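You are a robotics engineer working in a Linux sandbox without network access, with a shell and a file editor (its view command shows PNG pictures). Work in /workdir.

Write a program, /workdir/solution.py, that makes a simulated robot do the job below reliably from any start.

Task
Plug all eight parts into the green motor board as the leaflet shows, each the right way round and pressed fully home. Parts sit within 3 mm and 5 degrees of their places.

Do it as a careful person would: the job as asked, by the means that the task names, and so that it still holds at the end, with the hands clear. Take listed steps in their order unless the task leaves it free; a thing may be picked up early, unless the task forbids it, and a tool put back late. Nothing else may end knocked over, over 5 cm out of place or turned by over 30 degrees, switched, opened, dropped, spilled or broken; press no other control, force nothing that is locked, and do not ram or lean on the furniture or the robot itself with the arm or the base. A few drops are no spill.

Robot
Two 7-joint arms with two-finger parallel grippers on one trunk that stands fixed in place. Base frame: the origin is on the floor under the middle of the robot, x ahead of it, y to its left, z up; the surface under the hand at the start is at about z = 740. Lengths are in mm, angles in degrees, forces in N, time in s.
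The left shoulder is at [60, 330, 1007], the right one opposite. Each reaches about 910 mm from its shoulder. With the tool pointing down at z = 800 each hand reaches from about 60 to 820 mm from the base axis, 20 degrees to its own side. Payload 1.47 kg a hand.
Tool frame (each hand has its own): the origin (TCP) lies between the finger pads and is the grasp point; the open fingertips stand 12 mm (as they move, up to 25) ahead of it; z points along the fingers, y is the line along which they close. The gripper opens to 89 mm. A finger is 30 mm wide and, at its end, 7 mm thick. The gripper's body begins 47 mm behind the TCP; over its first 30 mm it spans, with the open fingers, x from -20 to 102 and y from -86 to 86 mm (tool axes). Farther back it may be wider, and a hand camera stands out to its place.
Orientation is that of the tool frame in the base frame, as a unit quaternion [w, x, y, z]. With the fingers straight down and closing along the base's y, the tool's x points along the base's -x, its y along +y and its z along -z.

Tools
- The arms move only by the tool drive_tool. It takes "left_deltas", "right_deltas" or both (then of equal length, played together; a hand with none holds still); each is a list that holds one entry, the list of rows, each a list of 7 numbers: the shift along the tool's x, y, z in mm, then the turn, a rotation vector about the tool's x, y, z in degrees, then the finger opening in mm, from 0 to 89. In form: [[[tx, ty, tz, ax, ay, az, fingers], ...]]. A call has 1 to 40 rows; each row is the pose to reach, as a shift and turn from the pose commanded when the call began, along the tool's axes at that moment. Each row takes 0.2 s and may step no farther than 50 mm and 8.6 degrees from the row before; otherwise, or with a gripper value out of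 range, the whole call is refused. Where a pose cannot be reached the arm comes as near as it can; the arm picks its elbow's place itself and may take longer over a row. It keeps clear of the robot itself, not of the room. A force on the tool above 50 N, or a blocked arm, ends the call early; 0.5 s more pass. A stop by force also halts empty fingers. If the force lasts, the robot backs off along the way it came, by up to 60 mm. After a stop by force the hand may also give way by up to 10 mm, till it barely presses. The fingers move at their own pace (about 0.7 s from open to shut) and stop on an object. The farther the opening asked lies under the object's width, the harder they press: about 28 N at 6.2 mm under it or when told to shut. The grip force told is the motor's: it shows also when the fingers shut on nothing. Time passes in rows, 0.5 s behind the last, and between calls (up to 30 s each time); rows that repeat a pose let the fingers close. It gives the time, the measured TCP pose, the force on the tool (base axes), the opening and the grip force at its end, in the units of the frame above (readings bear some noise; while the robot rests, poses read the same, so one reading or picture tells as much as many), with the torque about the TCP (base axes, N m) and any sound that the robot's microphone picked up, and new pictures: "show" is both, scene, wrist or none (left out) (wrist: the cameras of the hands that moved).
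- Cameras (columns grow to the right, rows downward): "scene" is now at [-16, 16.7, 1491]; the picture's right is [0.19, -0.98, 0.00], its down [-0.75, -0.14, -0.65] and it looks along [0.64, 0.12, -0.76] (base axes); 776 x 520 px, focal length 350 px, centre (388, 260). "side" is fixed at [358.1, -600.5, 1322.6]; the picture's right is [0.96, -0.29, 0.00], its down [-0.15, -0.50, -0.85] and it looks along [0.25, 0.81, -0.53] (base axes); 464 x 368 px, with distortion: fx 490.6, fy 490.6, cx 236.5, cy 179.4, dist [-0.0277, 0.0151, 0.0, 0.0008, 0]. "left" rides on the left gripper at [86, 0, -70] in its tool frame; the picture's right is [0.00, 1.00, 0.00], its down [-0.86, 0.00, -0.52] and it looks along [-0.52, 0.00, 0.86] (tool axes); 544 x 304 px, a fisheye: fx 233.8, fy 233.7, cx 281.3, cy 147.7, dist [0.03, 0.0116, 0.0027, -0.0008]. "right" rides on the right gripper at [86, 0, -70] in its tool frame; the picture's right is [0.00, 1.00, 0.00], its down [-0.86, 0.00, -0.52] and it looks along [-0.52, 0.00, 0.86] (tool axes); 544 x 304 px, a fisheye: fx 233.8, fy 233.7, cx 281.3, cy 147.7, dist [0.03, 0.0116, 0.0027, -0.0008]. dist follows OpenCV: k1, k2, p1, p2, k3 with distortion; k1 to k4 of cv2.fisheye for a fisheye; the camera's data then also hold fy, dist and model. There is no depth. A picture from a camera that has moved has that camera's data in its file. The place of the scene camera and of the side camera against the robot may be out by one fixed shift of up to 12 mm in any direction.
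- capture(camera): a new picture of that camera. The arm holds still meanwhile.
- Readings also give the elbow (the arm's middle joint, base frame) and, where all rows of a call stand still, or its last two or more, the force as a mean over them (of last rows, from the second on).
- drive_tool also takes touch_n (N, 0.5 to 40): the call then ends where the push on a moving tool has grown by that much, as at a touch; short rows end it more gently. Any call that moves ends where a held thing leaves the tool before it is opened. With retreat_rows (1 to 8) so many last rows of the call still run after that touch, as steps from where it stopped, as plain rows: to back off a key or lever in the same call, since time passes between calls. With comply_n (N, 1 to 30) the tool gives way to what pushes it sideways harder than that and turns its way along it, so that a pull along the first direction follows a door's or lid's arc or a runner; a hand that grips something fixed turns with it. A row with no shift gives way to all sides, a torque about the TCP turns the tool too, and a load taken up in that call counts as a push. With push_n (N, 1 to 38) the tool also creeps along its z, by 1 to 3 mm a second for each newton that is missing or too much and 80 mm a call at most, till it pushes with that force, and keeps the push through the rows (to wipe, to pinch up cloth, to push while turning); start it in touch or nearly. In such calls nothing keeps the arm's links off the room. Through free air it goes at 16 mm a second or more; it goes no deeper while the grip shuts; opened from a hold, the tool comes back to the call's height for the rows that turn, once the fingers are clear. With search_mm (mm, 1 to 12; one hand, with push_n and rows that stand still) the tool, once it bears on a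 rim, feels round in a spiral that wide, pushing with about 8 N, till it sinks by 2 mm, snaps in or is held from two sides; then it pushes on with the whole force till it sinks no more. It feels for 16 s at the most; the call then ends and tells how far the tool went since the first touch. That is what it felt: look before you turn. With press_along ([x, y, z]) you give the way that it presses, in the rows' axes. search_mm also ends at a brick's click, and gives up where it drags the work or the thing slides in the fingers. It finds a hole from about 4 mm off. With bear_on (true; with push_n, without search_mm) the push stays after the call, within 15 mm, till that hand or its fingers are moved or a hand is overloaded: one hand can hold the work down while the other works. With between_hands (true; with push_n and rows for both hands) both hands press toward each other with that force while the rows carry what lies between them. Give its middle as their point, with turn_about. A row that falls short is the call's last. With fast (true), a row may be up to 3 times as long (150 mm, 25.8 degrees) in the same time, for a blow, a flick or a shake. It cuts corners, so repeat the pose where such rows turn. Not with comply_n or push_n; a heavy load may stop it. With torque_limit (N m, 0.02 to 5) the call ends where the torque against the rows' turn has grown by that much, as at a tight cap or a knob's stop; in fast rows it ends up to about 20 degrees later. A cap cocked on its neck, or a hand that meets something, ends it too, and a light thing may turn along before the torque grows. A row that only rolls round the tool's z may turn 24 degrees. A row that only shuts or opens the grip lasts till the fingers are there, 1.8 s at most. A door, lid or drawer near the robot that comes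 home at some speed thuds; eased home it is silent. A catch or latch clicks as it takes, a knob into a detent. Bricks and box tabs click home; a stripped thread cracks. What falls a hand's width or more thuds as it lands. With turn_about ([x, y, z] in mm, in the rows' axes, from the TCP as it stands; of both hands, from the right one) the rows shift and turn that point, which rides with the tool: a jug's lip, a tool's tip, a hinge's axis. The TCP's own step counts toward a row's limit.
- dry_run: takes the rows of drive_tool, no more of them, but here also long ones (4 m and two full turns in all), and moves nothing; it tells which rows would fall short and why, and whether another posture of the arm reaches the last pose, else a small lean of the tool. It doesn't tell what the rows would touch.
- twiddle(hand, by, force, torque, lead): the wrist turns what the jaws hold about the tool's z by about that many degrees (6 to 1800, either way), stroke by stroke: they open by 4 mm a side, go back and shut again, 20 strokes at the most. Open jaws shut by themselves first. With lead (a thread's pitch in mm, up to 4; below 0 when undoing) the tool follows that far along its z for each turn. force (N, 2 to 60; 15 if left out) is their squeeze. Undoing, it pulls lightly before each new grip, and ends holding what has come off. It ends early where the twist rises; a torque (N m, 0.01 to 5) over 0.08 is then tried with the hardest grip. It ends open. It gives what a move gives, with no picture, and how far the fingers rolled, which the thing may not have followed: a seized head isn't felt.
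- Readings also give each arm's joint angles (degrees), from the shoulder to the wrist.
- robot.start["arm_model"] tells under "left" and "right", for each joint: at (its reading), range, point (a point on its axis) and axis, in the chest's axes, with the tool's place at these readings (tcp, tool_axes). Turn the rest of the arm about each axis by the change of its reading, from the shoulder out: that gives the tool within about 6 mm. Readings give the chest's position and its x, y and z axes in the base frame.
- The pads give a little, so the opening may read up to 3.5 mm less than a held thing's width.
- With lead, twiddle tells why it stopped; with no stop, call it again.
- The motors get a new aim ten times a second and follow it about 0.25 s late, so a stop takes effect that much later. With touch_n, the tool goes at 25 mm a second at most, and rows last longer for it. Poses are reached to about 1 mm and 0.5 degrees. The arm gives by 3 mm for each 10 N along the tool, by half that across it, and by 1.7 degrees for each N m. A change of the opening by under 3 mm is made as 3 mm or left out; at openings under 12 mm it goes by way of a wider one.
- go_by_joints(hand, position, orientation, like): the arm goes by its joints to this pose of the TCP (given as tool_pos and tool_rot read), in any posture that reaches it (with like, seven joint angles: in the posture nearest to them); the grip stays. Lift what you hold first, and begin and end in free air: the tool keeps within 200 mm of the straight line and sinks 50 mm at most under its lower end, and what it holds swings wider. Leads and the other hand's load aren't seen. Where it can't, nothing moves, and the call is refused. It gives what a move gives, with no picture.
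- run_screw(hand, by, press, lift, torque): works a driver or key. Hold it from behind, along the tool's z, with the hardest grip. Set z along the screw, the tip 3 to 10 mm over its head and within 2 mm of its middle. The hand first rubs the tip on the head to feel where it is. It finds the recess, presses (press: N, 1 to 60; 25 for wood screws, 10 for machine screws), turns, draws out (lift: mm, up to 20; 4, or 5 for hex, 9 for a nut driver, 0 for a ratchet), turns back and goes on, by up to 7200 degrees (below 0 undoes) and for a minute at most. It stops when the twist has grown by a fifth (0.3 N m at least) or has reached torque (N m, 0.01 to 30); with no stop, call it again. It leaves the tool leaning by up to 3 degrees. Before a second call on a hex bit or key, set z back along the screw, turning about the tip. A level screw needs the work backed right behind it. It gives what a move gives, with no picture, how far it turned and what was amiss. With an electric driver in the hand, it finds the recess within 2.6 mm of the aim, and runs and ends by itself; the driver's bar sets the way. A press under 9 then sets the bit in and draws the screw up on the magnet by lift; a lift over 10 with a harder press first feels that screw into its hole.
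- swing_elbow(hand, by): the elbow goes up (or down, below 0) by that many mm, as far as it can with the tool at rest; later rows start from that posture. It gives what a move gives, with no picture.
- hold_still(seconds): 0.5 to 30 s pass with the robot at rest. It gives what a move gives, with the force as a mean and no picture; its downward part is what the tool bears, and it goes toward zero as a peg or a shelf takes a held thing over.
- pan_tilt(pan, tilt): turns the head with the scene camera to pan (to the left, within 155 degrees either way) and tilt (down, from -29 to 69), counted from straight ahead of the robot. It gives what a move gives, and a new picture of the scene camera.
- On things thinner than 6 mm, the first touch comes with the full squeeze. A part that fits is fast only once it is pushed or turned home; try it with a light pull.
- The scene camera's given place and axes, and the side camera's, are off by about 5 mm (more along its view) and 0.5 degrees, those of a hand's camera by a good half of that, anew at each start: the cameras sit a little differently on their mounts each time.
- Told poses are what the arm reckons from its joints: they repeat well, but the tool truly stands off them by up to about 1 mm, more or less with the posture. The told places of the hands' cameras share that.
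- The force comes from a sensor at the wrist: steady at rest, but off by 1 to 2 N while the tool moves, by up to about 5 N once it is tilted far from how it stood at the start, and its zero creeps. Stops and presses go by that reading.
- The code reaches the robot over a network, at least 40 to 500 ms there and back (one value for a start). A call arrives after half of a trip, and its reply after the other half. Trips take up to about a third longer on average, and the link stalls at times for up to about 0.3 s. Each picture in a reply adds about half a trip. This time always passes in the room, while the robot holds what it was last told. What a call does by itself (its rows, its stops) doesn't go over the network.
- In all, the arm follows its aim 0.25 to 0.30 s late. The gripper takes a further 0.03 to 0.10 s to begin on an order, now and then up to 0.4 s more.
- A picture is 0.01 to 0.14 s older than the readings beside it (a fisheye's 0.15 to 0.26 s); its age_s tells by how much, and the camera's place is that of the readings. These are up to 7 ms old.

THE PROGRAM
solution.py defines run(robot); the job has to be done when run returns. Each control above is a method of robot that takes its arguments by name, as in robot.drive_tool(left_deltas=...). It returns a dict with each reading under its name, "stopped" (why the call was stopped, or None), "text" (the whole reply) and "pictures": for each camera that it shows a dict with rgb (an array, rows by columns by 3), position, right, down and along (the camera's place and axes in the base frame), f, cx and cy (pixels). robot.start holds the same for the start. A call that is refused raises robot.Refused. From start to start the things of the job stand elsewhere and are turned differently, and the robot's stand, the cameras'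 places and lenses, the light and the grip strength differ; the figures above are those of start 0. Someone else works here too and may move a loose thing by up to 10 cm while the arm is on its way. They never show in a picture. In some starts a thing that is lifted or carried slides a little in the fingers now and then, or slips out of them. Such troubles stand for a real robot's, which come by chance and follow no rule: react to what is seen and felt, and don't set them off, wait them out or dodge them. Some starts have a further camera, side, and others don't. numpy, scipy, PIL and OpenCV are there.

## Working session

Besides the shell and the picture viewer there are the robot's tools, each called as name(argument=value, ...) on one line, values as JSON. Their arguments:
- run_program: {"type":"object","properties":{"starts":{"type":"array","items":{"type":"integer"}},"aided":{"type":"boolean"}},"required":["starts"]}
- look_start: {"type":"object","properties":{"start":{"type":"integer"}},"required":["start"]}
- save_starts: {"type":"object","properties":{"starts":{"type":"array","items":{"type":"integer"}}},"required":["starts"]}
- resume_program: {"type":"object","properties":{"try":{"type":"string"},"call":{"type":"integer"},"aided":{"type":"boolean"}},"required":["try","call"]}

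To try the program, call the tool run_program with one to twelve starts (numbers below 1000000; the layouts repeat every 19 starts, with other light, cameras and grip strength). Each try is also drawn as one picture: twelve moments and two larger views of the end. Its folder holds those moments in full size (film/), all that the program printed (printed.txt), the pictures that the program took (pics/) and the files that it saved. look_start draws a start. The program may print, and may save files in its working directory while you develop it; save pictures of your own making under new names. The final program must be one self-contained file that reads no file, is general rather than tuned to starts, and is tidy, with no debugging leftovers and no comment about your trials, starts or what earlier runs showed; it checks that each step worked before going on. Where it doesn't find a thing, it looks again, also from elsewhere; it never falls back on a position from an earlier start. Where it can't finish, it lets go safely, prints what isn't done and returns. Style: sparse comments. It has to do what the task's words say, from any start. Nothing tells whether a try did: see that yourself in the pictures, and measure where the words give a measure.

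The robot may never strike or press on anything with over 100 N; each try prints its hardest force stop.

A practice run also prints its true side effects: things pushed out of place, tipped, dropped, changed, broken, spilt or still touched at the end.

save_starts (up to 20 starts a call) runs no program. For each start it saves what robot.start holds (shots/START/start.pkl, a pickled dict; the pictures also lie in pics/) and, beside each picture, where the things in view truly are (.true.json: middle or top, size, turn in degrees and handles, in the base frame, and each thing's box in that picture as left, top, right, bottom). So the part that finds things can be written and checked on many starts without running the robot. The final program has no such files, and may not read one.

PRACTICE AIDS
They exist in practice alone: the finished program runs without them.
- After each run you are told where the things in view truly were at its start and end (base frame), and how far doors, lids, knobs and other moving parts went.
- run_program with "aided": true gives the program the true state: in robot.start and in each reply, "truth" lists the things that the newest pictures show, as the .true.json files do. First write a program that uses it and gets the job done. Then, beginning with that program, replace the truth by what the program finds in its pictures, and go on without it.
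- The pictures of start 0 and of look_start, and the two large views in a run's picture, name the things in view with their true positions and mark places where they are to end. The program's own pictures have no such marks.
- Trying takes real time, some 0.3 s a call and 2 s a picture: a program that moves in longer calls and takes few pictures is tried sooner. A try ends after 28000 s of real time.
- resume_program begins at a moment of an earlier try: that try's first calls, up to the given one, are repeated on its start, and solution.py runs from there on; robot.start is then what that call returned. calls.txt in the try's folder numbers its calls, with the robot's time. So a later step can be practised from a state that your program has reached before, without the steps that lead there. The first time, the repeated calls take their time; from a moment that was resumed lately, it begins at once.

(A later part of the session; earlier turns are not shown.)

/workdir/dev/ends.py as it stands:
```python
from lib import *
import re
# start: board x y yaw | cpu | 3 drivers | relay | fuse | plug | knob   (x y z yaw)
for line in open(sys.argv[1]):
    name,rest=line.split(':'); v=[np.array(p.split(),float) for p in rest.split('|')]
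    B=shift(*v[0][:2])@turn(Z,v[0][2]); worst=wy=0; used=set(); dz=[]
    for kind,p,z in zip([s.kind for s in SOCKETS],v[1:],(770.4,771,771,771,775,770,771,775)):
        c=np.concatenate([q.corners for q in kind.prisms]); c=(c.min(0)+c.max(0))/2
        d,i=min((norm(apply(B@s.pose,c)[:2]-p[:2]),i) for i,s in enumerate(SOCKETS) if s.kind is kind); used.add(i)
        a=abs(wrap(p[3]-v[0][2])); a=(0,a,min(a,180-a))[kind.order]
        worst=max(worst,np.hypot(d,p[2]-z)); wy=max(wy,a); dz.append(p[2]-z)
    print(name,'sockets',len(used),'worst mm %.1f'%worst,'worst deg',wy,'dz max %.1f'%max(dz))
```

run_program(starts=[158,159,160,161,162,163,164,165,166,167])

```text
start 158: the program ran to its end; ended at 942 s after 433 calls; force stops 0; side effects: none; picture: runs/052_start158/film.png
truly, at the start (base frame, mm): motor board middle [561.0, 269.0, 759.0], turned 75.0 degrees; processor module middle [535.0, 5.0, 762.0], turned -87.0 degrees; motor driver middle [641.0, 23.0, 763.0], turned -87.0 degrees; motor driver middle [643.0, -32.0, 763.0], turned -87.0 degrees; motor driver middle [646.0, -87.0, 763.0], turned -87.0 degrees; relay middle [603.0, -33.0, 767.0], turned -100.0 degrees; fuse middle [569.0, 9.0, 754.0], turned 3.0 degrees; terminal plug middle [593.0, -89.0, 762.0], turned -87.0 degrees; speed knob middle [560.0, -61.0, 760.0], turned -175.0 degrees; module board middle [585.0, -35.0, 749.0], turned -87.0 degrees
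truly, at the end (base frame, mm): motor board middle [561.0, 269.0, 759.0], turned 75.0 degrees; processor module middle [572.0, 218.0, 770.0], turned 75.0 degrees; motor driver middle [533.0, 260.0, 771.0], turned 75.0 degrees; motor driver middle [522.0, 219.0, 771.0], turned 75.0 degrees; motor driver middle [543.0, 301.0, 771.0], turned 75.0 degrees; relay middle [595.0, 304.0, 775.0], turned -105.0 degrees; fuse middle [603.0, 334.0, 770.0], turned -104.0 degrees; terminal plug middle [553.0, 339.0, 771.0], turned -105.0 degrees; speed knob middle [586.0, 269.0, 775.0], turned -86.0 degrees
1: the processor module is home.
2: the motor driver is home.
3: the motor driver is home.
4: the motor driver is home.
5: the relay is home.
6: the fuse is home.
7: the terminal plug is home.
8: the speed knob is home.
All eight parts are home.

start 159: the program ran to its end; ended at 928 s after 484 calls; force stops 0; side effects: none; picture: runs/052_start159/film.png
truly, at the start (base frame, mm): motor board middle [537.0, 288.0, 759.0], turned -141.0 degrees; processor module middle [547.0, 63.0, 762.0], turned -90.0 degrees; motor driver middle [653.0, 75.0, 763.0], turned -90.0 degrees; motor driver middle [653.0, 20.0, 763.0], turned -90.0 degrees; motor driver middle [653.0, -35.0, 763.0], turned -90.0 degrees; relay middle [601.0, 63.0, 761.0], turned -134.0 degrees; fuse middle [638.0, 39.0, 754.0], turned -92.0 degrees; terminal plug middle [600.0, -35.0, 762.0], turned -90.0 degrees; speed knob middle [555.0, -38.0, 760.0], turned 51.0 degrees; module board middle [595.0, 20.0, 749.0], turned -90.0 degrees
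truly, at the end (base frame, mm): motor board middle [536.0, 288.0, 759.0], turned -141.0 degrees; processor module middle [557.0, 336.0, 770.0], turned -141.0 degrees; motor driver middle [597.0, 306.0, 771.0], turned -141.0 degrees; motor driver middle [564.0, 279.0, 771.0], turned -141.0 degrees; motor driver middle [532.0, 253.0, 771.0], turned -141.0 degrees; relay middle [489.0, 281.0, 776.0], turned -141.0 degrees; fuse middle [465.0, 261.0, 770.0], turned 39.0 degrees; terminal plug middle [501.0, 228.0, 771.0], turned 39.0 degrees; speed knob middle [516.0, 303.0, 775.0], turned 102.0 degrees
1: the processor module is home.
2: the motor driver is home.
3: the motor driver is home.
4: the motor driver is home.
5: the relay is home.
6: the fuse is home.
7: the terminal plug is home.
8: the speed knob is home.
All eight parts are home.

start 160: the program ran to its end; ended at 893 s after 444 calls; force stops 1, the hardest at 50 N; side effects: none; picture: runs/052_start160/film.png
truly, at the start (base frame, mm): motor board middle [598.0, 236.0, 759.0], turned -33.0 degrees; processor module middle [547.0, 13.0, 762.0], turned -90.0 degrees; motor driver middle [653.0, 25.0, 763.0], turned -90.0 degrees; motor driver middle [653.0, -30.0, 763.0], turned -90.0 degrees; motor driver middle [653.0, -85.0, 763.0], turned -90.0 degrees; relay middle [600.0, 25.0, 767.0], turned -90.0 degrees; fuse middle [600.0, -30.0, 762.0], turned -90.0 degrees; terminal plug middle [601.0, -63.0, 759.0], turned -61.0 degrees; speed knob middle [551.0, -54.0, 760.0], turned -175.0 degrees; module board middle [595.0, -30.0, 749.0], turned -90.0 degrees; controller leaflet middle [848.0, 224.0, 873.0], turned -86.0 degrees
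truly, at the end (base frame, mm): motor board middle [597.0, 236.0, 759.0], turned -33.0 degrees; processor module middle [545.0, 241.0, 771.0], turned -33.0 degrees; motor driver middle [597.0, 265.0, 771.0], turned -33.0 degrees; motor driver middle [562.0, 288.0, 771.0], turned -33.0 degrees; motor driver middle [632.0, 242.0, 771.0], turned -33.0 degrees; relay middle [619.0, 193.0, 775.0], turned -33.0 degrees; fuse middle [645.0, 176.0, 770.0], turned -32.0 degrees; terminal plug middle [666.0, 221.0, 771.0], turned 147.0 degrees; speed knob middle [589.0, 212.0, 775.0], turned -153.0 degrees
1: the processor module is home.
2: the motor driver is home.
3: the motor driver is home.
4: the motor driver is home.
5: the relay is home.
6: the fuse is home.
7: the terminal plug is home.
8: the speed knob is home.
All eight parts are home.

start 161: the program ran to its end; ended at 921 s after 467 calls; force stops 0; side effects: none; picture: runs/052_start161/film.png
truly, at the start (base frame, mm): motor board middle [536.0, 130.0, 759.0], turned 22.0 degrees; processor module middle [547.0, -37.0, 762.0], turned -90.0 degrees; motor driver middle [653.0, -25.0, 763.0], turned -90.0 degrees; motor driver middle [653.0, -80.0, 763.0], turned -90.0 degrees; motor driver middle [552.0, -88.0, 763.0], turned -86.0 degrees; relay middle [600.0, -25.0, 767.0], turned -90.0 degrees; fuse middle [600.0, -80.0, 762.0], turned -90.0 degrees; terminal plug middle [600.0, -135.0, 762.0], turned -90.0 degrees; speed knob middle [547.0, -122.0, 760.0], turned -90.0 degrees; module board middle [595.0, -80.0, 749.0], turned -90.0 degrees
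truly, at the end (base frame, mm): motor board middle [536.0, 130.0, 759.0], turned 22.0 degrees; processor module middle [502.0, 90.0, 770.0], turned 22.0 degrees; motor driver middle [551.0, 163.0, 771.0], turned 22.0 degrees; motor driver middle [512.0, 147.0, 771.0], turned 22.0 degrees; motor driver middle [473.0, 131.0, 771.0], turned 22.0 degrees; relay middle [584.0, 123.0, 775.0], turned 22.0 degrees; fuse middle [613.0, 135.0, 770.0], turned 23.0 degrees; terminal plug middle [588.0, 178.0, 771.0], turned -158.0 degrees; speed knob middle [551.0, 110.0, 775.0], turned -76.0 degrees
1: the processor module is home.
2: the motor driver is home.
3: the motor driver is home.
4: the motor driver is home.
5: the relay is home.
6: the fuse is home.
7: the terminal plug is home.
8: the speed knob is home.
All eight parts are home.

start 162: the program ran to its end; ended at 1337 s after 591 calls; force stops 0; side effects: none; picture: runs/052_start162/film.png
truly, at the start (base frame, mm): motor board middle [722.0, 234.0, 759.0], turned 15.0 degrees; processor module middle [647.0, 13.0, 762.0], turned -90.0 degrees; motor driver middle [645.0, -80.0, 763.0], turned -63.0 degrees; motor driver middle [753.0, -30.0, 763.0], turned -90.0 degrees; motor driver middle [753.0, -85.0, 763.0], turned -90.0 degrees; relay middle [700.0, 25.0, 767.0], turned -90.0 degrees; fuse middle [718.0, -49.0, 754.0], turned -68.0 degrees; terminal plug middle [700.0, -85.0, 762.0], turned -90.0 degrees; speed knob middle [657.0, -35.0, 760.0], turned 173.0 degrees; module board middle [695.0, -30.0, 749.0], turned -90.0 degrees
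truly, at the end (base frame, mm): motor board middle [722.0, 234.0, 759.0], turned 15.0 degrees; processor module middle [683.0, 198.0, 770.0], turned 15.0 degrees; motor driver middle [700.0, 253.0, 771.0], turned 15.0 degrees; motor driver middle [740.0, 265.0, 771.0], turned 15.0 degrees; motor driver middle [659.0, 243.0, 771.0], turned 15.0 degrees; relay middle [768.0, 221.0, 775.0], turned -165.0 degrees; fuse middle [798.0, 229.0, 770.0], turned -165.0 degrees; terminal plug middle [779.0, 275.0, 771.0], turned -165.0 degrees; speed knob middle [734.0, 212.0, 775.0], turned -158.0 degrees
1: the processor module is home.
2: the motor driver is home.
3: the motor driver is home.
4: the motor driver is home.
5: the relay is home.
6: the fuse is home.
7: the terminal plug is home.
8: the speed knob is home.
All eight parts are home.

start 163: the program ran to its end; ended at 1405 s after 632 calls; force stops 0; side effects: none; picture: runs/052_start163/film.png
truly, at the start (base frame, mm): motor board middle [654.0, 178.0, 759.0], turned -114.0 degrees; processor module middle [647.0, -87.0, 762.0], turned -90.0 degrees; motor driver middle [753.0, -75.0, 763.0], turned -90.0 degrees; motor driver middle [753.0, -130.0, 763.0], turned -90.0 degrees; motor driver middle [753.0, -185.0, 763.0], turned -90.0 degrees; relay middle [711.0, -84.0, 761.0], turned 104.0 degrees; fuse middle [700.0, -130.0, 762.0], turned -90.0 degrees; terminal plug middle [700.0, -185.0, 762.0], turned -90.0 degrees; speed knob middle [663.0, -136.0, 760.0], turned 83.0 degrees; module board middle [695.0, -130.0, 749.0], turned -90.0 degrees
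truly, at the end (base frame, mm): motor board middle [654.0, 178.0, 759.0], turned -114.0 degrees; processor module middle [651.0, 230.0, 770.0], turned -114.0 degrees; motor driver middle [666.0, 145.0, 771.0], turned -114.0 degrees; motor driver middle [683.0, 183.0, 771.0], turned -114.0 degrees; motor driver middle [700.0, 221.0, 771.0], turned -114.0 degrees; relay middle [615.0, 150.0, 776.0], turned 66.0 degrees; fuse middle [602.0, 121.0, 770.0], turned 66.0 degrees; terminal plug middle [650.0, 108.0, 771.0], turned -114.0 degrees; speed knob middle [629.0, 183.0, 775.0], turned 173.0 degrees
1: the processor module is home.
2: the motor driver is home.
3: the motor driver is home.
4: the motor driver is home.
Trying again: the relay slipped out.
Trying again: the relay has shifted in the fingers.
5: the relay is home.
6: the fuse is home.
7: the terminal plug is home.
8: the speed knob is home.
All eight parts are home.

start 164: the program ran to its end; ended at 1183 s after 517 calls; force stops 0; side effects: none; picture: runs/052_start164/film.png
truly, at the start (base frame, mm): motor board middle [636.0, 172.0, 759.0], turned 100.0 degrees; processor module middle [544.0, -42.0, 762.0], turned -87.0 degrees; motor driver middle [650.0, -37.0, 763.0], turned -176.0 degrees; motor driver middle [652.0, -78.0, 763.0], turned -87.0 degrees; motor driver middle [655.0, -133.0, 763.0], turned -87.0 degrees; relay middle [596.0, -26.0, 767.0], turned -87.0 degrees; fuse middle [604.0, -108.0, 754.0], turned -49.0 degrees; terminal plug middle [602.0, -136.0, 762.0], turned -87.0 degrees; speed knob middle [554.0, -111.0, 760.0], turned 174.0 degrees; module board middle [594.0, -82.0, 749.0], turned -87.0 degrees
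truly, at the end (base frame, mm): motor board middle [636.0, 172.0, 759.0], turned 100.0 degrees; processor module middle [668.0, 130.0, 770.0], turned 100.0 degrees; motor driver middle [607.0, 193.0, 771.0], turned 100.0 degrees; motor driver middle [614.0, 152.0, 771.0], turned 100.0 degrees; motor driver middle [621.0, 110.0, 771.0], turned 100.0 degrees; relay middle [653.0, 217.0, 775.0], turned -80.0 degrees; fuse middle [648.0, 248.0, 770.0], turned -80.0 degrees; terminal plug middle [600.0, 232.0, 771.0], turned -80.0 degrees; speed knob middle [659.0, 182.0, 775.0], turned 159.0 degrees
1: the processor module is home.
2: the motor driver is home.
3: the motor driver is home.
4: the motor driver is home.
5: the relay is home.
6: the fuse is home.
7: the terminal plug is home.
8: the speed knob is home.
All eight parts are home.

start 165: the program ran to its end; ended at 1222 s after 583 calls; force stops 0; side effects: none; picture: runs/052_start165/film.png
truly, at the start (base frame, mm): motor board middle [603.0, 148.0, 759.0], turned -19.0 degrees; processor module middle [549.0, -25.0, 762.0], turned 41.0 degrees; motor driver middle [653.0, -27.0, 763.0], turned -95.0 degrees; motor driver middle [648.0, -82.0, 763.0], turned -95.0 degrees; motor driver middle [643.0, -137.0, 763.0], turned -95.0 degrees; relay middle [600.0, -23.0, 767.0], turned -95.0 degrees; fuse middle [567.0, -75.0, 754.0], turned 19.0 degrees; terminal plug middle [590.0, -132.0, 762.0], turned -95.0 degrees; speed knob middle [539.0, -115.0, 760.0], turned -95.0 degrees; module board middle [590.0, -77.0, 749.0], turned -95.0 degrees; controller leaflet middle [874.0, 187.0, 873.0], turned -86.0 degrees
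truly, at the end (base frame, mm): motor board middle [601.0, 150.0, 759.0], turned -19.0 degrees; processor module middle [549.0, 143.0, 771.0], turned -19.0 degrees; motor driver middle [594.0, 179.0, 771.0], turned -19.0 degrees; motor driver middle [554.0, 192.0, 771.0], turned -19.0 degrees; motor driver middle [634.0, 165.0, 771.0], turned -19.0 degrees; relay middle [633.0, 114.0, 775.0], turned -19.0 degrees; fuse middle [662.0, 103.0, 770.0], turned 161.0 degrees; terminal plug middle [672.0, 152.0, 771.0], turned -19.0 degrees; speed knob middle [599.0, 125.0, 775.0], turned -80.0 degrees
1: the processor module is home.
Trying again: the motor driver slipped out.
2: the motor driver is home.
3: the motor driver is home.
Trying again: the motor driver slipped out.
4: the motor driver is home.
5: the relay is home.
6: the fuse is home.
7: the terminal plug is home.
8: the speed knob is home.
All eight parts are home.

start 166: the program ran to its end; ended at 1211 s after 532 calls; force stops 1, the hardest at 50 N; side effects: none; picture: runs/052_start166/film.png
truly, at the start (base frame, mm): motor board middle [613.0, 69.0, 759.0], turned 115.0 degrees; processor module middle [541.0, -142.0, 762.0], turned -89.0 degrees; motor driver middle [647.0, -129.0, 763.0], turned -89.0 degrees; motor driver middle [648.0, -184.0, 763.0], turned -89.0 degrees; motor driver middle [648.0, -239.0, 763.0], turned -89.0 degrees; relay middle [594.0, -129.0, 767.0], turned -89.0 degrees; fuse middle [586.0, -166.0, 754.0], turned 164.0 degrees; terminal plug middle [595.0, -239.0, 762.0], turned -89.0 degrees; speed knob middle [542.0, -227.0, 760.0], turned -89.0 degrees; module board middle [590.0, -184.0, 749.0], turned -89.0 degrees; controller leaflet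 middle [854.0, 55.0, 873.0], turned -94.0 degrees
truly, at the end (base frame, mm): motor board middle [613.0, 69.0, 759.0], turned 115.0 degrees; processor module middle [654.0, 38.0, 771.0], turned 115.0 degrees; motor driver middle [579.0, 82.0, 771.0], turned 115.0 degrees; motor driver middle [597.0, 44.0, 771.0], turned 115.0 degrees; motor driver middle [615.0, 6.0, 771.0], turned 115.0 degrees; relay middle [616.0, 118.0, 775.0], turned -65.0 degrees; fuse middle [603.0, 146.0, 770.0], turned 116.0 degrees; terminal plug middle [562.0, 118.0, 771.0], turned -65.0 degrees; speed knob middle [632.0, 85.0, 775.0], turned 4.0 degrees; module board middle [590.0, -184.0, 749.0], turned -89.0 degrees
1: the processor module is home.
2: the motor driver is home.
3: the motor driver is home.
4: the motor driver is home.
5: the relay is home.
6: the fuse is home.
7: the terminal plug is home.
Trying again: the speed knob has been moved.
Trying again: the speed knob has been moved.
Trying again: the speed knob has been moved.
Trying again: the speed knob has been moved.
Trying again: the speed knob has been moved.
8: the speed knob is home.
All eight parts are home.

start 167: the program ran to its end; ended at 1024 s after 480 calls; force stops 0; side effects: none; picture: runs/052_start167/film.png
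truly, at the start (base frame, mm): motor board middle [554.0, 210.0, 759.0], turned 101.0 degrees; processor module middle [537.0, -40.0, 762.0], turned -87.0 degrees; motor driver middle [643.0, -22.0, 763.0], turned -87.0 degrees; motor driver middle [645.0, -77.0, 763.0], turned -87.0 degrees; motor driver middle [648.0, -132.0, 763.0], turned -87.0 degrees; relay middle [604.0, -20.0, 761.0], turned 86.0 degrees; fuse middle [593.0, -79.0, 762.0], turned -87.0 degrees; terminal plug middle [572.0, -115.0, 759.0], turned -173.0 degrees; speed knob middle [542.0, -124.0, 760.0], turned -87.0 degrees; module board middle [588.0, -80.0, 749.0], turned -87.0 degrees; controller leaflet middle [850.0, 228.0, 873.0], turned -81.0 degrees
truly, at the end (base frame, mm): motor board middle [553.0, 211.0, 759.0], turned 102.0 degrees; processor module middle [586.0, 170.0, 770.0], turned 102.0 degrees; motor driver middle [532.0, 190.0, 771.0], turned 102.0 degrees; motor driver middle [541.0, 149.0, 771.0], turned 102.0 degrees; motor driver middle [523.0, 231.0, 771.0], turned 102.0 degrees; relay middle [568.0, 257.0, 775.0], turned 102.0 degrees; fuse middle [562.0, 287.0, 770.0], turned -78.0 degrees; terminal plug middle [515.0, 270.0, 771.0], turned 101.0 degrees; speed knob middle [576.0, 221.0, 775.0], turned -111.0 degrees
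1: the processor module is home.
2: the motor driver is home.
3: the motor driver is home.
4: the motor driver is home.
5: the relay is home.
6: the fuse is home.
7: the terminal plug is home.
8: the speed knob is home.
All eight parts are home.
```

```bash
cd /workdir && cmp solution.py /tmp/solution_052.py && echo same; cat > v/r3.txt <<'E'
158: 561 269 75 | 572 218 770 75 | 533 260 771 75 | 522 219 771 75 | 543 301 771 75 | 595 304 775 -105 | 603 334 770 -104 | 553 339 771 -105 | 586 269 775 -86
159: 536 288 -141 | 557 336 770 -141 | 597 306 771 -141 | 564 279 771 -141 | 532 253 771 -141 | 489 281 776 -141 | 465 261 770 39 | 501 228 771 39 | 516 303 775 102
160: 597 236 -33 | 545 241 771 -33 | 597 265 771 -33 | 562 288 771 -33 | 632 242 771 -33 | 619 193 775 -33 | 645 176 770 -32 | 666 221 771 147 | 589 212 775 -153
161: 536 130 22 | 502 90 770 22 | 551 163 771 22 | 512 147 771 22 | 473 131 771 22 | 584 123 775 22 | 613 135 770 23 | 588 178 771 -158 | 551 110 775 -76
162: 722 234 15 | 683 198 770 15 | 700 253 771 15 | 740 265 771 15 | 659 243 771 15 | 768 221 775 -165 | 798 229 770 -165 | 779 275 771 -165 | 734 212 775 -158
163: 654 178 -114 | 651 230 770 -114 | 666 145 771 -114 | 683 183 771 -114 | 700 221 771 -114 | 615 150 776 66 | 602 121 770 66 | 650 108 771 -114 | 629 183 775 173
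164: 636 172 100 | 668 130 770 100 | 607 193 771 100 | 614 152 771 100 | 621 110 771 100 | 653 217 775 -80 | 648 248 770 -80 | 600 232 771 -80 | 659 182 775 159
165: 601 150 -19 | 549 143 771 -19 | 594 179 771 -19 | 554 192 771 -19 | 634 165 771 -19 | 633 114 775 -19 | 662 103 770 161 | 672 152 771 -19 | 599 125 775 -80
166: 613 69 115 | 654 38 771 115 | 579 82 771 115 | 597 44 771 115 | 615 6 771 115 | 616 118 775 -65 | 603 146 770 116 | 562 118 771 -65 | 632 85 775 4
167: 553 211 102 | 586 170 770 102 | 532 190 771 102 | 541 149 771 102 | 523 231 771 102 | 568 257 775 102 | 562 287 770 -78 | 515 270 771 101 | 576 221 775 -111
E
cd dev && python3 ends.py ../v/r3.txt; cd ..; ls runs/052_start166/pics | grep png | tail -45 | tr '\n' ' '
```

```text
same
407_left.png 410_left.png 412_left.png 416_right.png 418_right.png 420_right.png 423_right.png 428_right.png 432_right.png 434_right.png 449_right.png 466_right.png 468_right.png 470_right.png 472_right.png 475_right.png 477_right.png 479_right.png 483_right.png 485_right.png 487_right.png 489_right.png 494_right.png 496_right.png 498_right.png 500_right.png 504_right.png 506_right.png 508_right.png 511_right.png 515_right.png 517_right.png 519_right.png 521_right.png 525_right.png 527_right.png 529_right.png 532_right.png 537_right.png 541_right.png 543_right.png 556_right.png 580_right.png 582_right.png 584_right.png Traceback (most recent call last):
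  File "/workdir/dev/ends.py", line 4, in <module>
    for line in open(sys.argv[1]):
                ~~~~^^^^^^^^^^^^^
FileNotFoundError: [Errno 2] No such file or directory: '../v/r3.txt'
```

View /workdir/runs/052_start166/film.png

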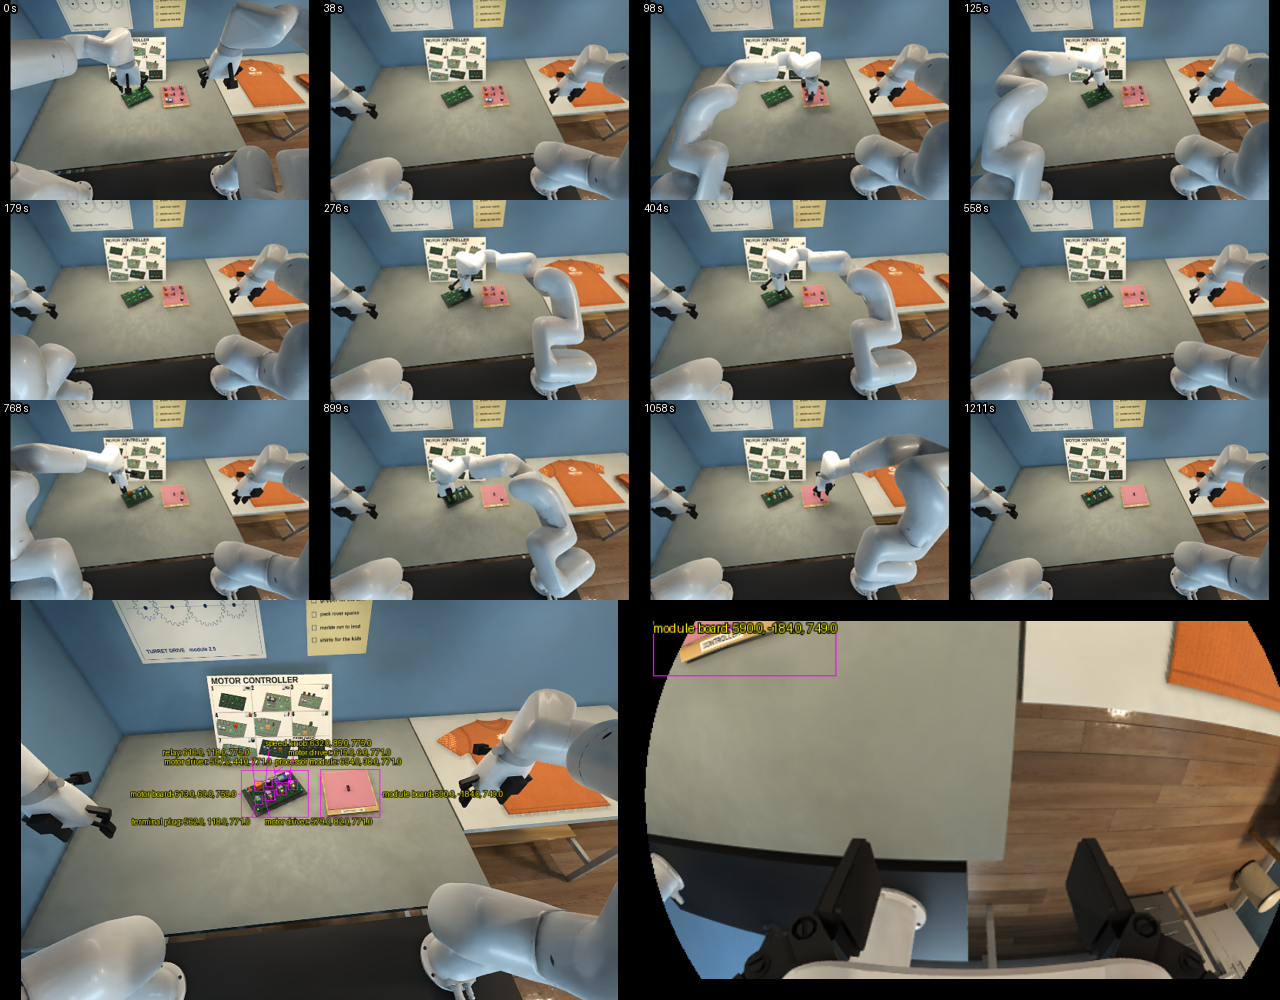

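```bash
cd /workdir/dev && python3 ends.py /workdir/v/r3.txt; cd ..; python3 - <<'E'
import cv2,numpy as np
R='runs/052_start166/pics/'
fs=['472','475','477','479','483','485','487','489','500','511','521','532']
ims=[cv2.putText(cv2.imread(R+f+'_right.png'),f,(30,60),0,1,(0,255,255),2) for f in fs]
cv2.imwrite('v/a.png',np.vstack([np.hstack(ims[k:k+3]) for k in (0,3,6,9)]))
E
cat src/35_search.py; sed -n '/^class Fit/,$p' src/30_track.py
```

```text
158 sockets 8 worst mm 1.0 worst deg 1.0 dz max 0.0
159 sockets 8 worst mm 1.5 worst deg 0 dz max 1.0
160 sockets 8 worst mm 0.9 worst deg 1.0 dz max 0.6
161 sockets 8 worst mm 0.5 worst deg 1.0 dz max 0.0
162 sockets 8 worst mm 1.0 worst deg 0 dz max 0.0
163 sockets 8 worst mm 1.2 worst deg 0 dz max 1.0
164 sockets 8 worst mm 1.0 worst deg 0 dz max 0.0
165 sockets 8 worst mm 0.8 worst deg 0 dz max 0.6
166 sockets 8 worst mm 1.3 worst deg 1.0 dz max 0.6
167 sockets 8 worst mm 1.2 worst deg 1.0 dz max 0.0


# ---------------------------------------------------------------- finding things

REGION = box(570, 90, 740, 940, 0, 1000)


def find_slabs(view, slabs):
    """The likeliest poses of a slab that lies on a wider one, but for a half turn."""
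    cell, yaws, scores, foot = 3., range(0, 180, 2), 0, TABLE - slabs[0].z0
    grid = np.dstack(np.meshgrid(*(np.arange(a, b, cell) for a, b in zip(REGION.lo[:2], REGION.hi[:2])), [foot]))
    patch = np.dstack([*(np.indices((91, 91))[::-1] - 45) * cell, np.zeros((91, 91))])
    wide, top = (np.float32([(np.abs(apply(turn(Z, -a), patch)) < (s.hi - s.lo) / 2).all(-1) for a in yaws])
                 for s in slabs)
    for slab, shapes in zip(slabs, (wide - top, top)):
        uv = view.pixels(grid + slab.z1 * Z)
        votes = sample(np.float32(view.masks[slab.colour] & view.clear), uv) * view.shows(uv)
        shares = np.array([cv2.filter2D(votes, -1, s / s.sum(), borderType=cv2.BORDER_CONSTANT) for s in shapes])
        scores = scores + np.log(np.abs(shares) + .02)
    for _ in range(3):
        k, i, j = np.unravel_index(scores.argmax(), scores.shape)
        if scores[k, i, j] > -3.5:
            yield pose(grid[i, j]) @ turn(Z, yaws[k])
        scores[:, norm(grid - grid[i, j]) < 100] = -np.inf


class Thing:
    def __init__(self, kind, T, trust=1.):
        self.kind, self.pose, self.trust = kind, T, trust

    @property
    def middle(self):
        return apply(self.pose, self.kind.middle)

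    @property
    def solid(self):
        return self.kind.prisms, self.pose

    @property
    def lowest(self):
        return apply(self.pose, self.kind.cloud)[:, 2].min()

    def distance(self, point):
        return min(p.outside(apply(inv(self.pose), point)) for p in self.kind.prisms)


class Evidence:
    """For each pixel and colour, how much it speaks for a thing that the scene doesn't account for."""
    PAD = 130

    def __init__(self, view, slabs, solids):
        self.view, self.ink = view, {name: i for i, name in enumerate(view.masks, 1)}
        self.known, self.layers = np.zeros_like(view.clear), {}
        labels = np.full(view.clear.shape, self.ink['grey'], np.uint8)
        for slab, T in slabs:
            for z in (slab.z0, slab.z1):
                p = apply(inv(T), view.on_level(T[2, 3] + z))[..., :2]
                labels[((p > slab.lo[:2]) & (p < slab.hi[:2])).all(-1)] = self.ink[slab.colour]
        self.expect(labels)
        self.account(solids)

    def expect(self, labels):
        for name, i in self.ink.items():
            self.known |= (cv2.dilate(np.uint8(labels == i), np.ones((3, 3))) > 0) & self.view.masks[name]
        self.layers = {}

    def account(self, solids):
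        labels = np.zeros(self.known.shape, np.uint8)
        for prisms, T in sorted(solids, key=lambda s: s[1][2, 3]):
            self.view.paint(labels, [p for p in prisms if not p.thin], T, self.ink)
        self.expect(labels)

    def gains(self, kind):
        if kind not in self.layers:
            masks, clear = self.view.masks, self.view.clear
            layers = [np.where(masks[kind.colours[0]], .6, .9 * masks[c] - .3) if c == 'pin' else
                      1.3 * masks[c] - .3 - self.known for c in kind.colours]
            layers = np.float32(np.dstack(layers + [0 * clear] * (4 - len(layers))) * clear[..., None])
            self.layers[kind] = cv2.copyMakeBorder(layers, *[self.PAD] * 4, cv2.BORDER_CONSTANT)
        return self.layers[kind]

    def match(self, kind, T, reach=0):
        """Gain and area (in mm2) of a thing at T, shifted in the picture by reach at most, and its bearing."""
        view, middle = self.view, apply(T, kind.middle)
        uv, scale = view.pixels(middle), norm(middle - view.eye[:3, 3]) / view.data['f']
        half, reach = int(kind.radius / scale * 1.3) + 2, int(reach / scale)
        if not view.shows(uv, -10) or half + reach > self.PAD - 12:
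            return 0., 0., view.rays(uv)
        corner = np.int32(uv) - half
        drawn = np.zeros((2 * half, 2 * half, 4), np.float32)
        view.paint(drawn, kind.prisms, T, dict(zip(kind.colours, np.eye(4).tolist())), corner)
        (a, b), (c, d) = corner + self.PAD - reach, corner + self.PAD + 2 * half + reach
        window = self.gains(kind)[b:d, a:c]
        if reach:
            _, gain, _, at = cv2.minMaxLoc(cv2.matchTemplate(window, drawn, cv2.TM_CCORR))
            return gain * scale ** 2, 0., view.rays(uv + at - reach)
        return np.vdot(window, drawn) * scale ** 2, drawn[window != 0].sum() * scale ** 2, view.rays(uv)

    def patches(self, colour, longest):
        """Where the colour shows unaccounted for, in patches that are no longer than so many pixels."""
        mask = np.uint8(self.view.masks[colour] & ~self.known & self.view.clear)
        mask = cv2.morphologyEx(mask, cv2.MORPH_OPEN, np.ones((2, 2)))
        _, labels, stats, _ = cv2.connectedComponentsWithStats(mask)
        return np.float32(mask * (norm(stats[:, 2:4]) < longest)[labels])

    def blobs(self, kind, region, z=TABLE + 20):
        """Points on the level z where the kind's own colour shows, in patches of about its size."""
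        view = self.view
        points, size = view.on_level(z), kind.radius * view.data['f'] / (view.eye[2, 3] - z)
        mask = self.patches(kind.colours[0], 4.5 * size if view.far else np.inf)
        if view.far and kind is KNOB:
            # From high above, little more than its cap shows.
            mask = np.maximum(mask, self.patches('grey', 3 * size))
        weight = cv2.GaussianBlur(mask, (0, 0), .375 * size) - cv2.GaussianBlur(mask, (0, 0), 1.5 * size)
        weight[region.outside(points) > 0] = 0
        found = []
        while len(found) < 20 and weight.max() > .07:
            at = np.unravel_index(weight.argmax(), weight.shape)
            found.append(points[at])
            weight[norm(points - points[at]) < kind.radius * 1.5 + 4] = 0
        return found


def likeness(kind, evidence, T):
    """The summed gain, and its share of the most that it could be."""
    gain, area = np.sum([e.match(kind, T)[:2] for e in evidence], 0)
    return gain, gain / max(area, 60)


def capped(views, T):
    """A lying knob's pose, or that pose end for end: its cap looks brighter than its side, and its foot doesn't."""
    vote = 0
    for view, k in itertools.product(views, (1, -1)):
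        end = T @ shift(z=8 + 8 * k)
        side, *face = sample(view.soft, view.pixels(apply(end, [[-8 * k * Z, 3 * X, -3 * X, 3 * Y, -3 * Y]])))[0]
        facing = k * unit(apply(inv(end), view.eye[:3, 3]))[2]
        vote += k * max(facing, 0) * (np.mean(face) / (side.mean() + 1) - 1.2)
    return T if vote > 0 else T @ shift(z=16) @ turn(X, 180)


def recognise(kind, evidence, seed, level, others):
    """The likeliest thing of this kind near seed; level(point) gives the height of what it may lie on."""
    def refined(T, tilt):
        fit = fit_part(kind, [e.view for e in evidence], T, (4, 4, 4, tilt, tilt, 10), others, spans=(6, 4, 3, 2, 1.5))
        gain, share = likeness(kind, evidence, fit.pose)
        thing = Thing(kind, fit.pose, share * (.5 + fit.support))
        likely = np.interp(thing.lowest - level(thing.middle), (-7, -3, 3, 7), (.5, 1, 1, .9))
        even = np.ptp([level(p) for p in apply(fit.pose, kind.prisms[0].corners[::1 + 4 * (kind is KNOB)])]) < 1
        return gain * (.5 + fit.support) * likely * (1.2 if tilt < 1 and even else 1), thing

    tried = []
    for rest in kind.rests:
        guesses = []
        for yaw in range(0, (1, 360, 180)[kind.order] if abs(rest[2, 2]) > .99 else 360, 15):
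            T = shift(*seed[:2], level(seed)) @ turn(Z, yaw) @ rest
            A, b, total = np.diag([1e-3, 1e-3, .02]), np.zeros(3), 0
            for e in evidence:
                gain, _, ray = e.match(kind, T, max(14, kind.radius / 2))
                across = (np.eye(3) - np.outer(ray, ray)) * (gain > 0)
                A, b, total = A + across, b + across @ (e.view.eye[:3, 3] - apply(T, kind.middle)), total + gain
            T = pose(np.linalg.solve(A, b)) @ T
            guesses.append((total + likeness(kind, evidence, T)[0], T))
        peaks = [g for i, g in enumerate(guesses) if g[0] >= max(guesses[i - 1][0], guesses[(i + 1) % len(guesses)][0])]
        tried += sorted(peaks, key=first, reverse=True)[:3]
    results = [refined(T, tilt) for total, T in sorted(tried, key=first, reverse=True)[:8] if total > 100
               for tilt in (.1, 10)]
    if results and len(evidence) > 1:
        best = max(results, key=first)[1]
        results += [refined(best.pose @ pose(kind.middle) @ turn(axis, degrees) @ pose(-kind.middle), tilt)
                    for axis in (X, Y, Z) for degrees in (-90, -9, 9, 90, 180)
                    for tilt in (10, .1)[:1 + (abs(degrees) > 45)]]
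    thing = max(results, key=first, default=(0, None))[1]
    if thing and kind is KNOB and abs(thing.pose[2, 2]) < .5:
        thing.pose = capped([e.view for e in evidence], thing.pose)
    return thing
class Fit:
    """A pose refined on marks(view, pose, span); it may move by spread in the given frame."""

    def __init__(self, marks, views, T, frame, spread, spans, least=8):
        x, rest = np.zeros(6), inv(frame) @ T
        eyes = [inv(v.eye) @ frame for v in views]

        def misses(x):
            moved = step(x) @ rest
            return np.concatenate([miss(v, e @ moved, m) for v, e, m in zip(views, eyes, good)])

        for span in spans:
            found = [marks(v, frame @ step(x) @ rest, span) for v in views]
            good = [strong(m, least) for m in found]
            x = settle(x, spread, misses, span * .6)
        self.pose, self.moved = frame @ step(x) @ rest, x
        self.count, self.sought = int((np.abs(misses(x)) < .8).sum()), sum(len(m[0]) for m in found)
        self.support = self.count / max(1, self.sought)


def fit_part(kind, views, T, spread, others=(), axes=None, spans=(5, 3, 2, 1.5), margin=.6):
    return Fit(lambda v, T, span: edge_marks(kind.shape, v, T, span, others, margin),
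               views, T, pose(apply(T, kind.middle), axes), spread, spans)
```

View /workdir/v/a.png

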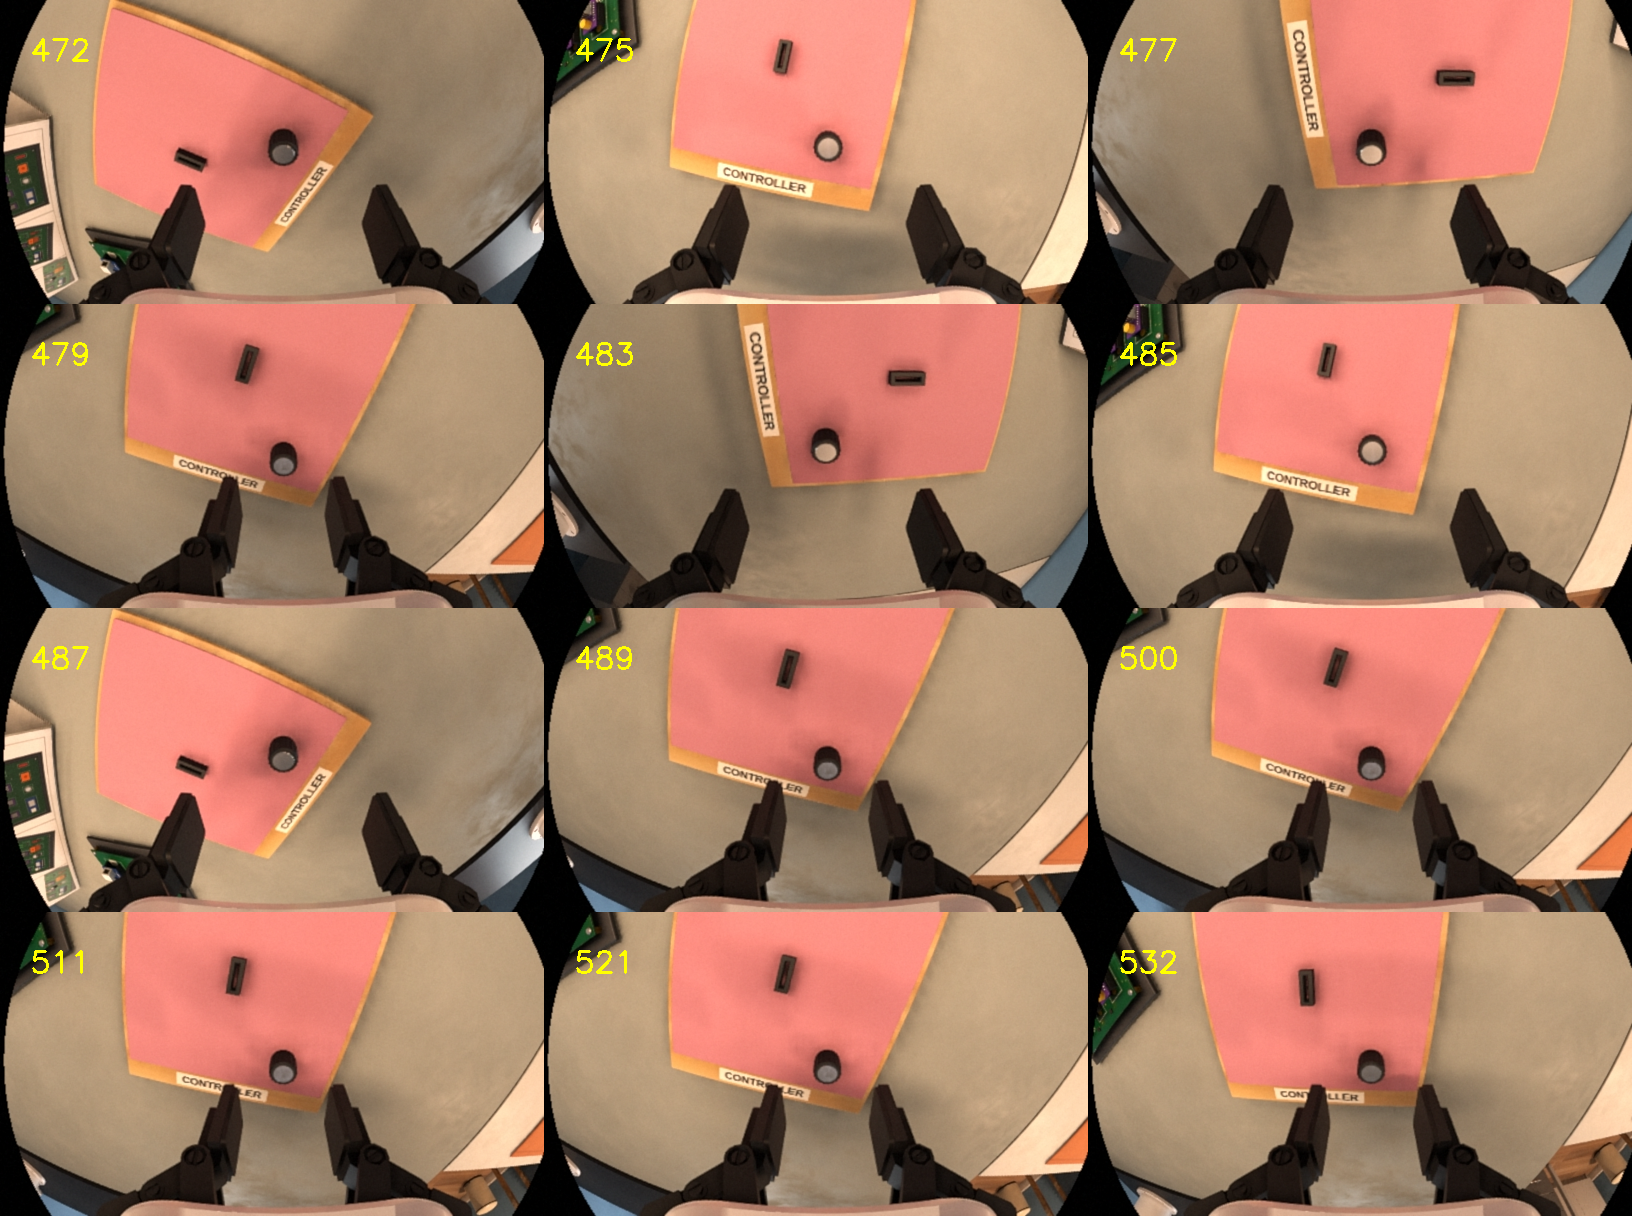

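```bash
cd /workdir && cat dev/lib.py; cat dev/final.py | head -40; cat src/32_calibrate.py; ls runs/052_start166/pics | grep png | head -14 | tr '\n' ' '; cat runs/052_start166/pics/479_right.json
```

```text
import glob,pickle,sys,os
sys.path.insert(0,'/workdir/dev')
for _f in sorted(glob.glob('/workdir/src/*.py')):
    exec(compile(open(_f).read(),_f,'exec'))
from mont import mont
os.chdir('/workdir')
np.set_printoptions(precision=2,suppress=True,linewidth=170)
def crop(view,c,half=(60,48),k=4,gamma=.7):
    c=np.round(c).astype(int)
    im=cv2.copyMakeBorder(view.rgb[...,::-1],200,200,200,200,0)[c[1]+200-half[1]:c[1]+200+half[1],c[0]+200-half[0]:c[0]+200+half[0]]
    im=cv2.resize((255*(im/255.)**gamma).astype(np.uint8),None,fx=k,fy=k,interpolation=cv2.INTER_CUBIC)
    def dots(uv,col):
        for u in (uv-c+half+.5)*k-.5: cv2.circle(im,(int(u[0]*16),int(u[1]*16)),16,col,-1,cv2.LINE_AA,4)
    return im,dots
def load12(s):
    log=pickle.load(open(f'/workdir/runs/012_start{s}/log.pkl','rb')); out=[]; cams={}
    for side in ('left','right'):
        cams[side]=Camera()
        sup=calibrate(cams[side],[View(e[2],e[3],e[4],cams[side]) for e in log if e[0]==side and e[1]=='fingers'])
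        cams[side].sup=sup
    for e in log:
        v=View(e[2],e[3],e[4],cams[e[0]]); v.tag,v.side,v.truth=e[1],e[0],e[5]; out.append(v)
    return out,cams
KINDS=[CPU, DRIVER, RELAY, FUSE, PLUG, KNOB]; KIND={k.name:k for k in KINDS}
def load(run):
    d=pickle.load(open(f'/workdir/runs/{run}/log.pkl','rb')); cams={}
    for s,(e,w) in d['cams'].items(): cams[s]=Camera(e); cams[s].white=w
    class L(dict):
        def __missing__(self,n):
            e=d['log'][n-1]
            v=View(dict(e['data'],rgb=cv2.imdecode(e['data']['rgb'],1)),e['tool'],e['opening'],cams[e['side']])
            v.e=e; v.truth=e['truth']; v.side=e['side']; self[n]=v; return v
    l=L(); l.n=len(d['log']); l.cams=cams; l.leaflet=d['leaflet']; l.log=d['log']
    return l
def scene_of(l,n):
    e=l[n].e; sc=Scene(); sc.board.pose,sc.tray.pose=e['board'],e['tray']; sc.board.fill([SOCKETS[i] for i in e['filled']])
    sc.loose=[Thing(KIND[k],T) for k,T in e['loose']]
    sc.leaflet=l.leaflet if np.ndim(l.leaflet)==0 else l.leaflet[:,0].min()
    return sc
def truth(v,name): return [(t['centre'],t.get('turn'),t.get('tilt')) for t in v.truth or [] if t['name']==name]
class FakeRobot:
    Refused=KeyError
    start=pickle.load(open('/workdir/shots/0/start.pkl','rb'))
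def job_of(l,n):
    job=Job(FakeRobot()); job.scene=scene_of(l,n); job.board=job.scene.board
    for a in job.arms: a.scene=job.scene; a.camera=l.cams[a.side]
    return job
from lib import *
# last true tilt / height of every part seen on the board
for run in sys.argv[1:]:
    try: d=pickle.load(open(f'/workdir/runs/{run}/log.pkl','rb'))
    except FileNotFoundError: continue
    B=d['log'][-1]['board']; out={}
    for e in d['log']:
        for t in e['truth'] or []:
            for i,s in enumerate(SOCKETS):
                if t['name']==s.kind.name and norm((apply(B,s.pose[:3,3])-t['centre'])[:2])<6 and t['centre'][2]<780: out[i]=f"{t['centre'][2]:.0f}/{t.get('tilt',0)}"
    print(run,' '.join(out.get(i,'-') for i in range(8)))


def finger_edges(opening):
    t, w, rows = tip_reach(opening), opening / 2, []
    for k in (-1, 1):
        rows += [(15.85, k * (w + 6.95), t - s, *Z) for s in np.arange(3, 14, 1.5)]
        rows += [(15.85, k * (w + s), t - 2.54, *Y) for s in (3.4, 4, 4.6, 5.2)]
        rows += [(s, k * (w + .2), t - 1.22, *X) for s in range(-12, 11, 3)]
        rows += [(-14.43, k * (w + .2), t - s, *Z) for s in range(5, 30, 3)]
    return np.hsplit(np.array(rows), 2)


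def calibrate(camera, views):
    """Finds the camera's place from the fingers' outlines over the bare table; gives the share that fits."""
    def misses(x):
        return np.concatenate([miss(v, inv(CAMERA @ step(x[:6])), m, x) for v, m in zip(views, good)])

    table = np.median(views[0].rgb[60:200, 200:360].reshape(-1, 3), 0)
    camera.white = table / table.mean()
    camera.correct(Camera.USUAL)
    for span in (12, 8, 5, 3, 2, 1.5):
        found = [find_marks(v, inv(camera.mount), *finger_edges(v.opening), span) for v in views]
        good = [strong(m, 15) for m in found]
        camera.correct(settle(camera.error, Camera.SPREAD, misses, span / 2, Camera.USUAL))
    return (np.abs(misses(camera.error)) < .8).sum() / sum(len(m[0]) for m in found)
000_left.png 000_right.png 000_scene.png 000_side.png 004_left.png 006_left.png 013_right.png 016_right.png 021_left.png 025_right.png 029_right.png 034_left.png 036_left.png 039_left.png {"position": [623.0, -197.7, 892.0], "right": [0.3402, -0.9404, -0.0048], "down": [-0.8028, -0.293, 0.5193], "along": [-0.4898, -0.1727, -0.8546], "f": 233.8, "cx": 281.3, "cy": 147.7, "fy": 233.7, "dist": [0.03, 0.0116, 0.0027, -0.0008], "model": "fisheye", "age_s": 0.234}
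```

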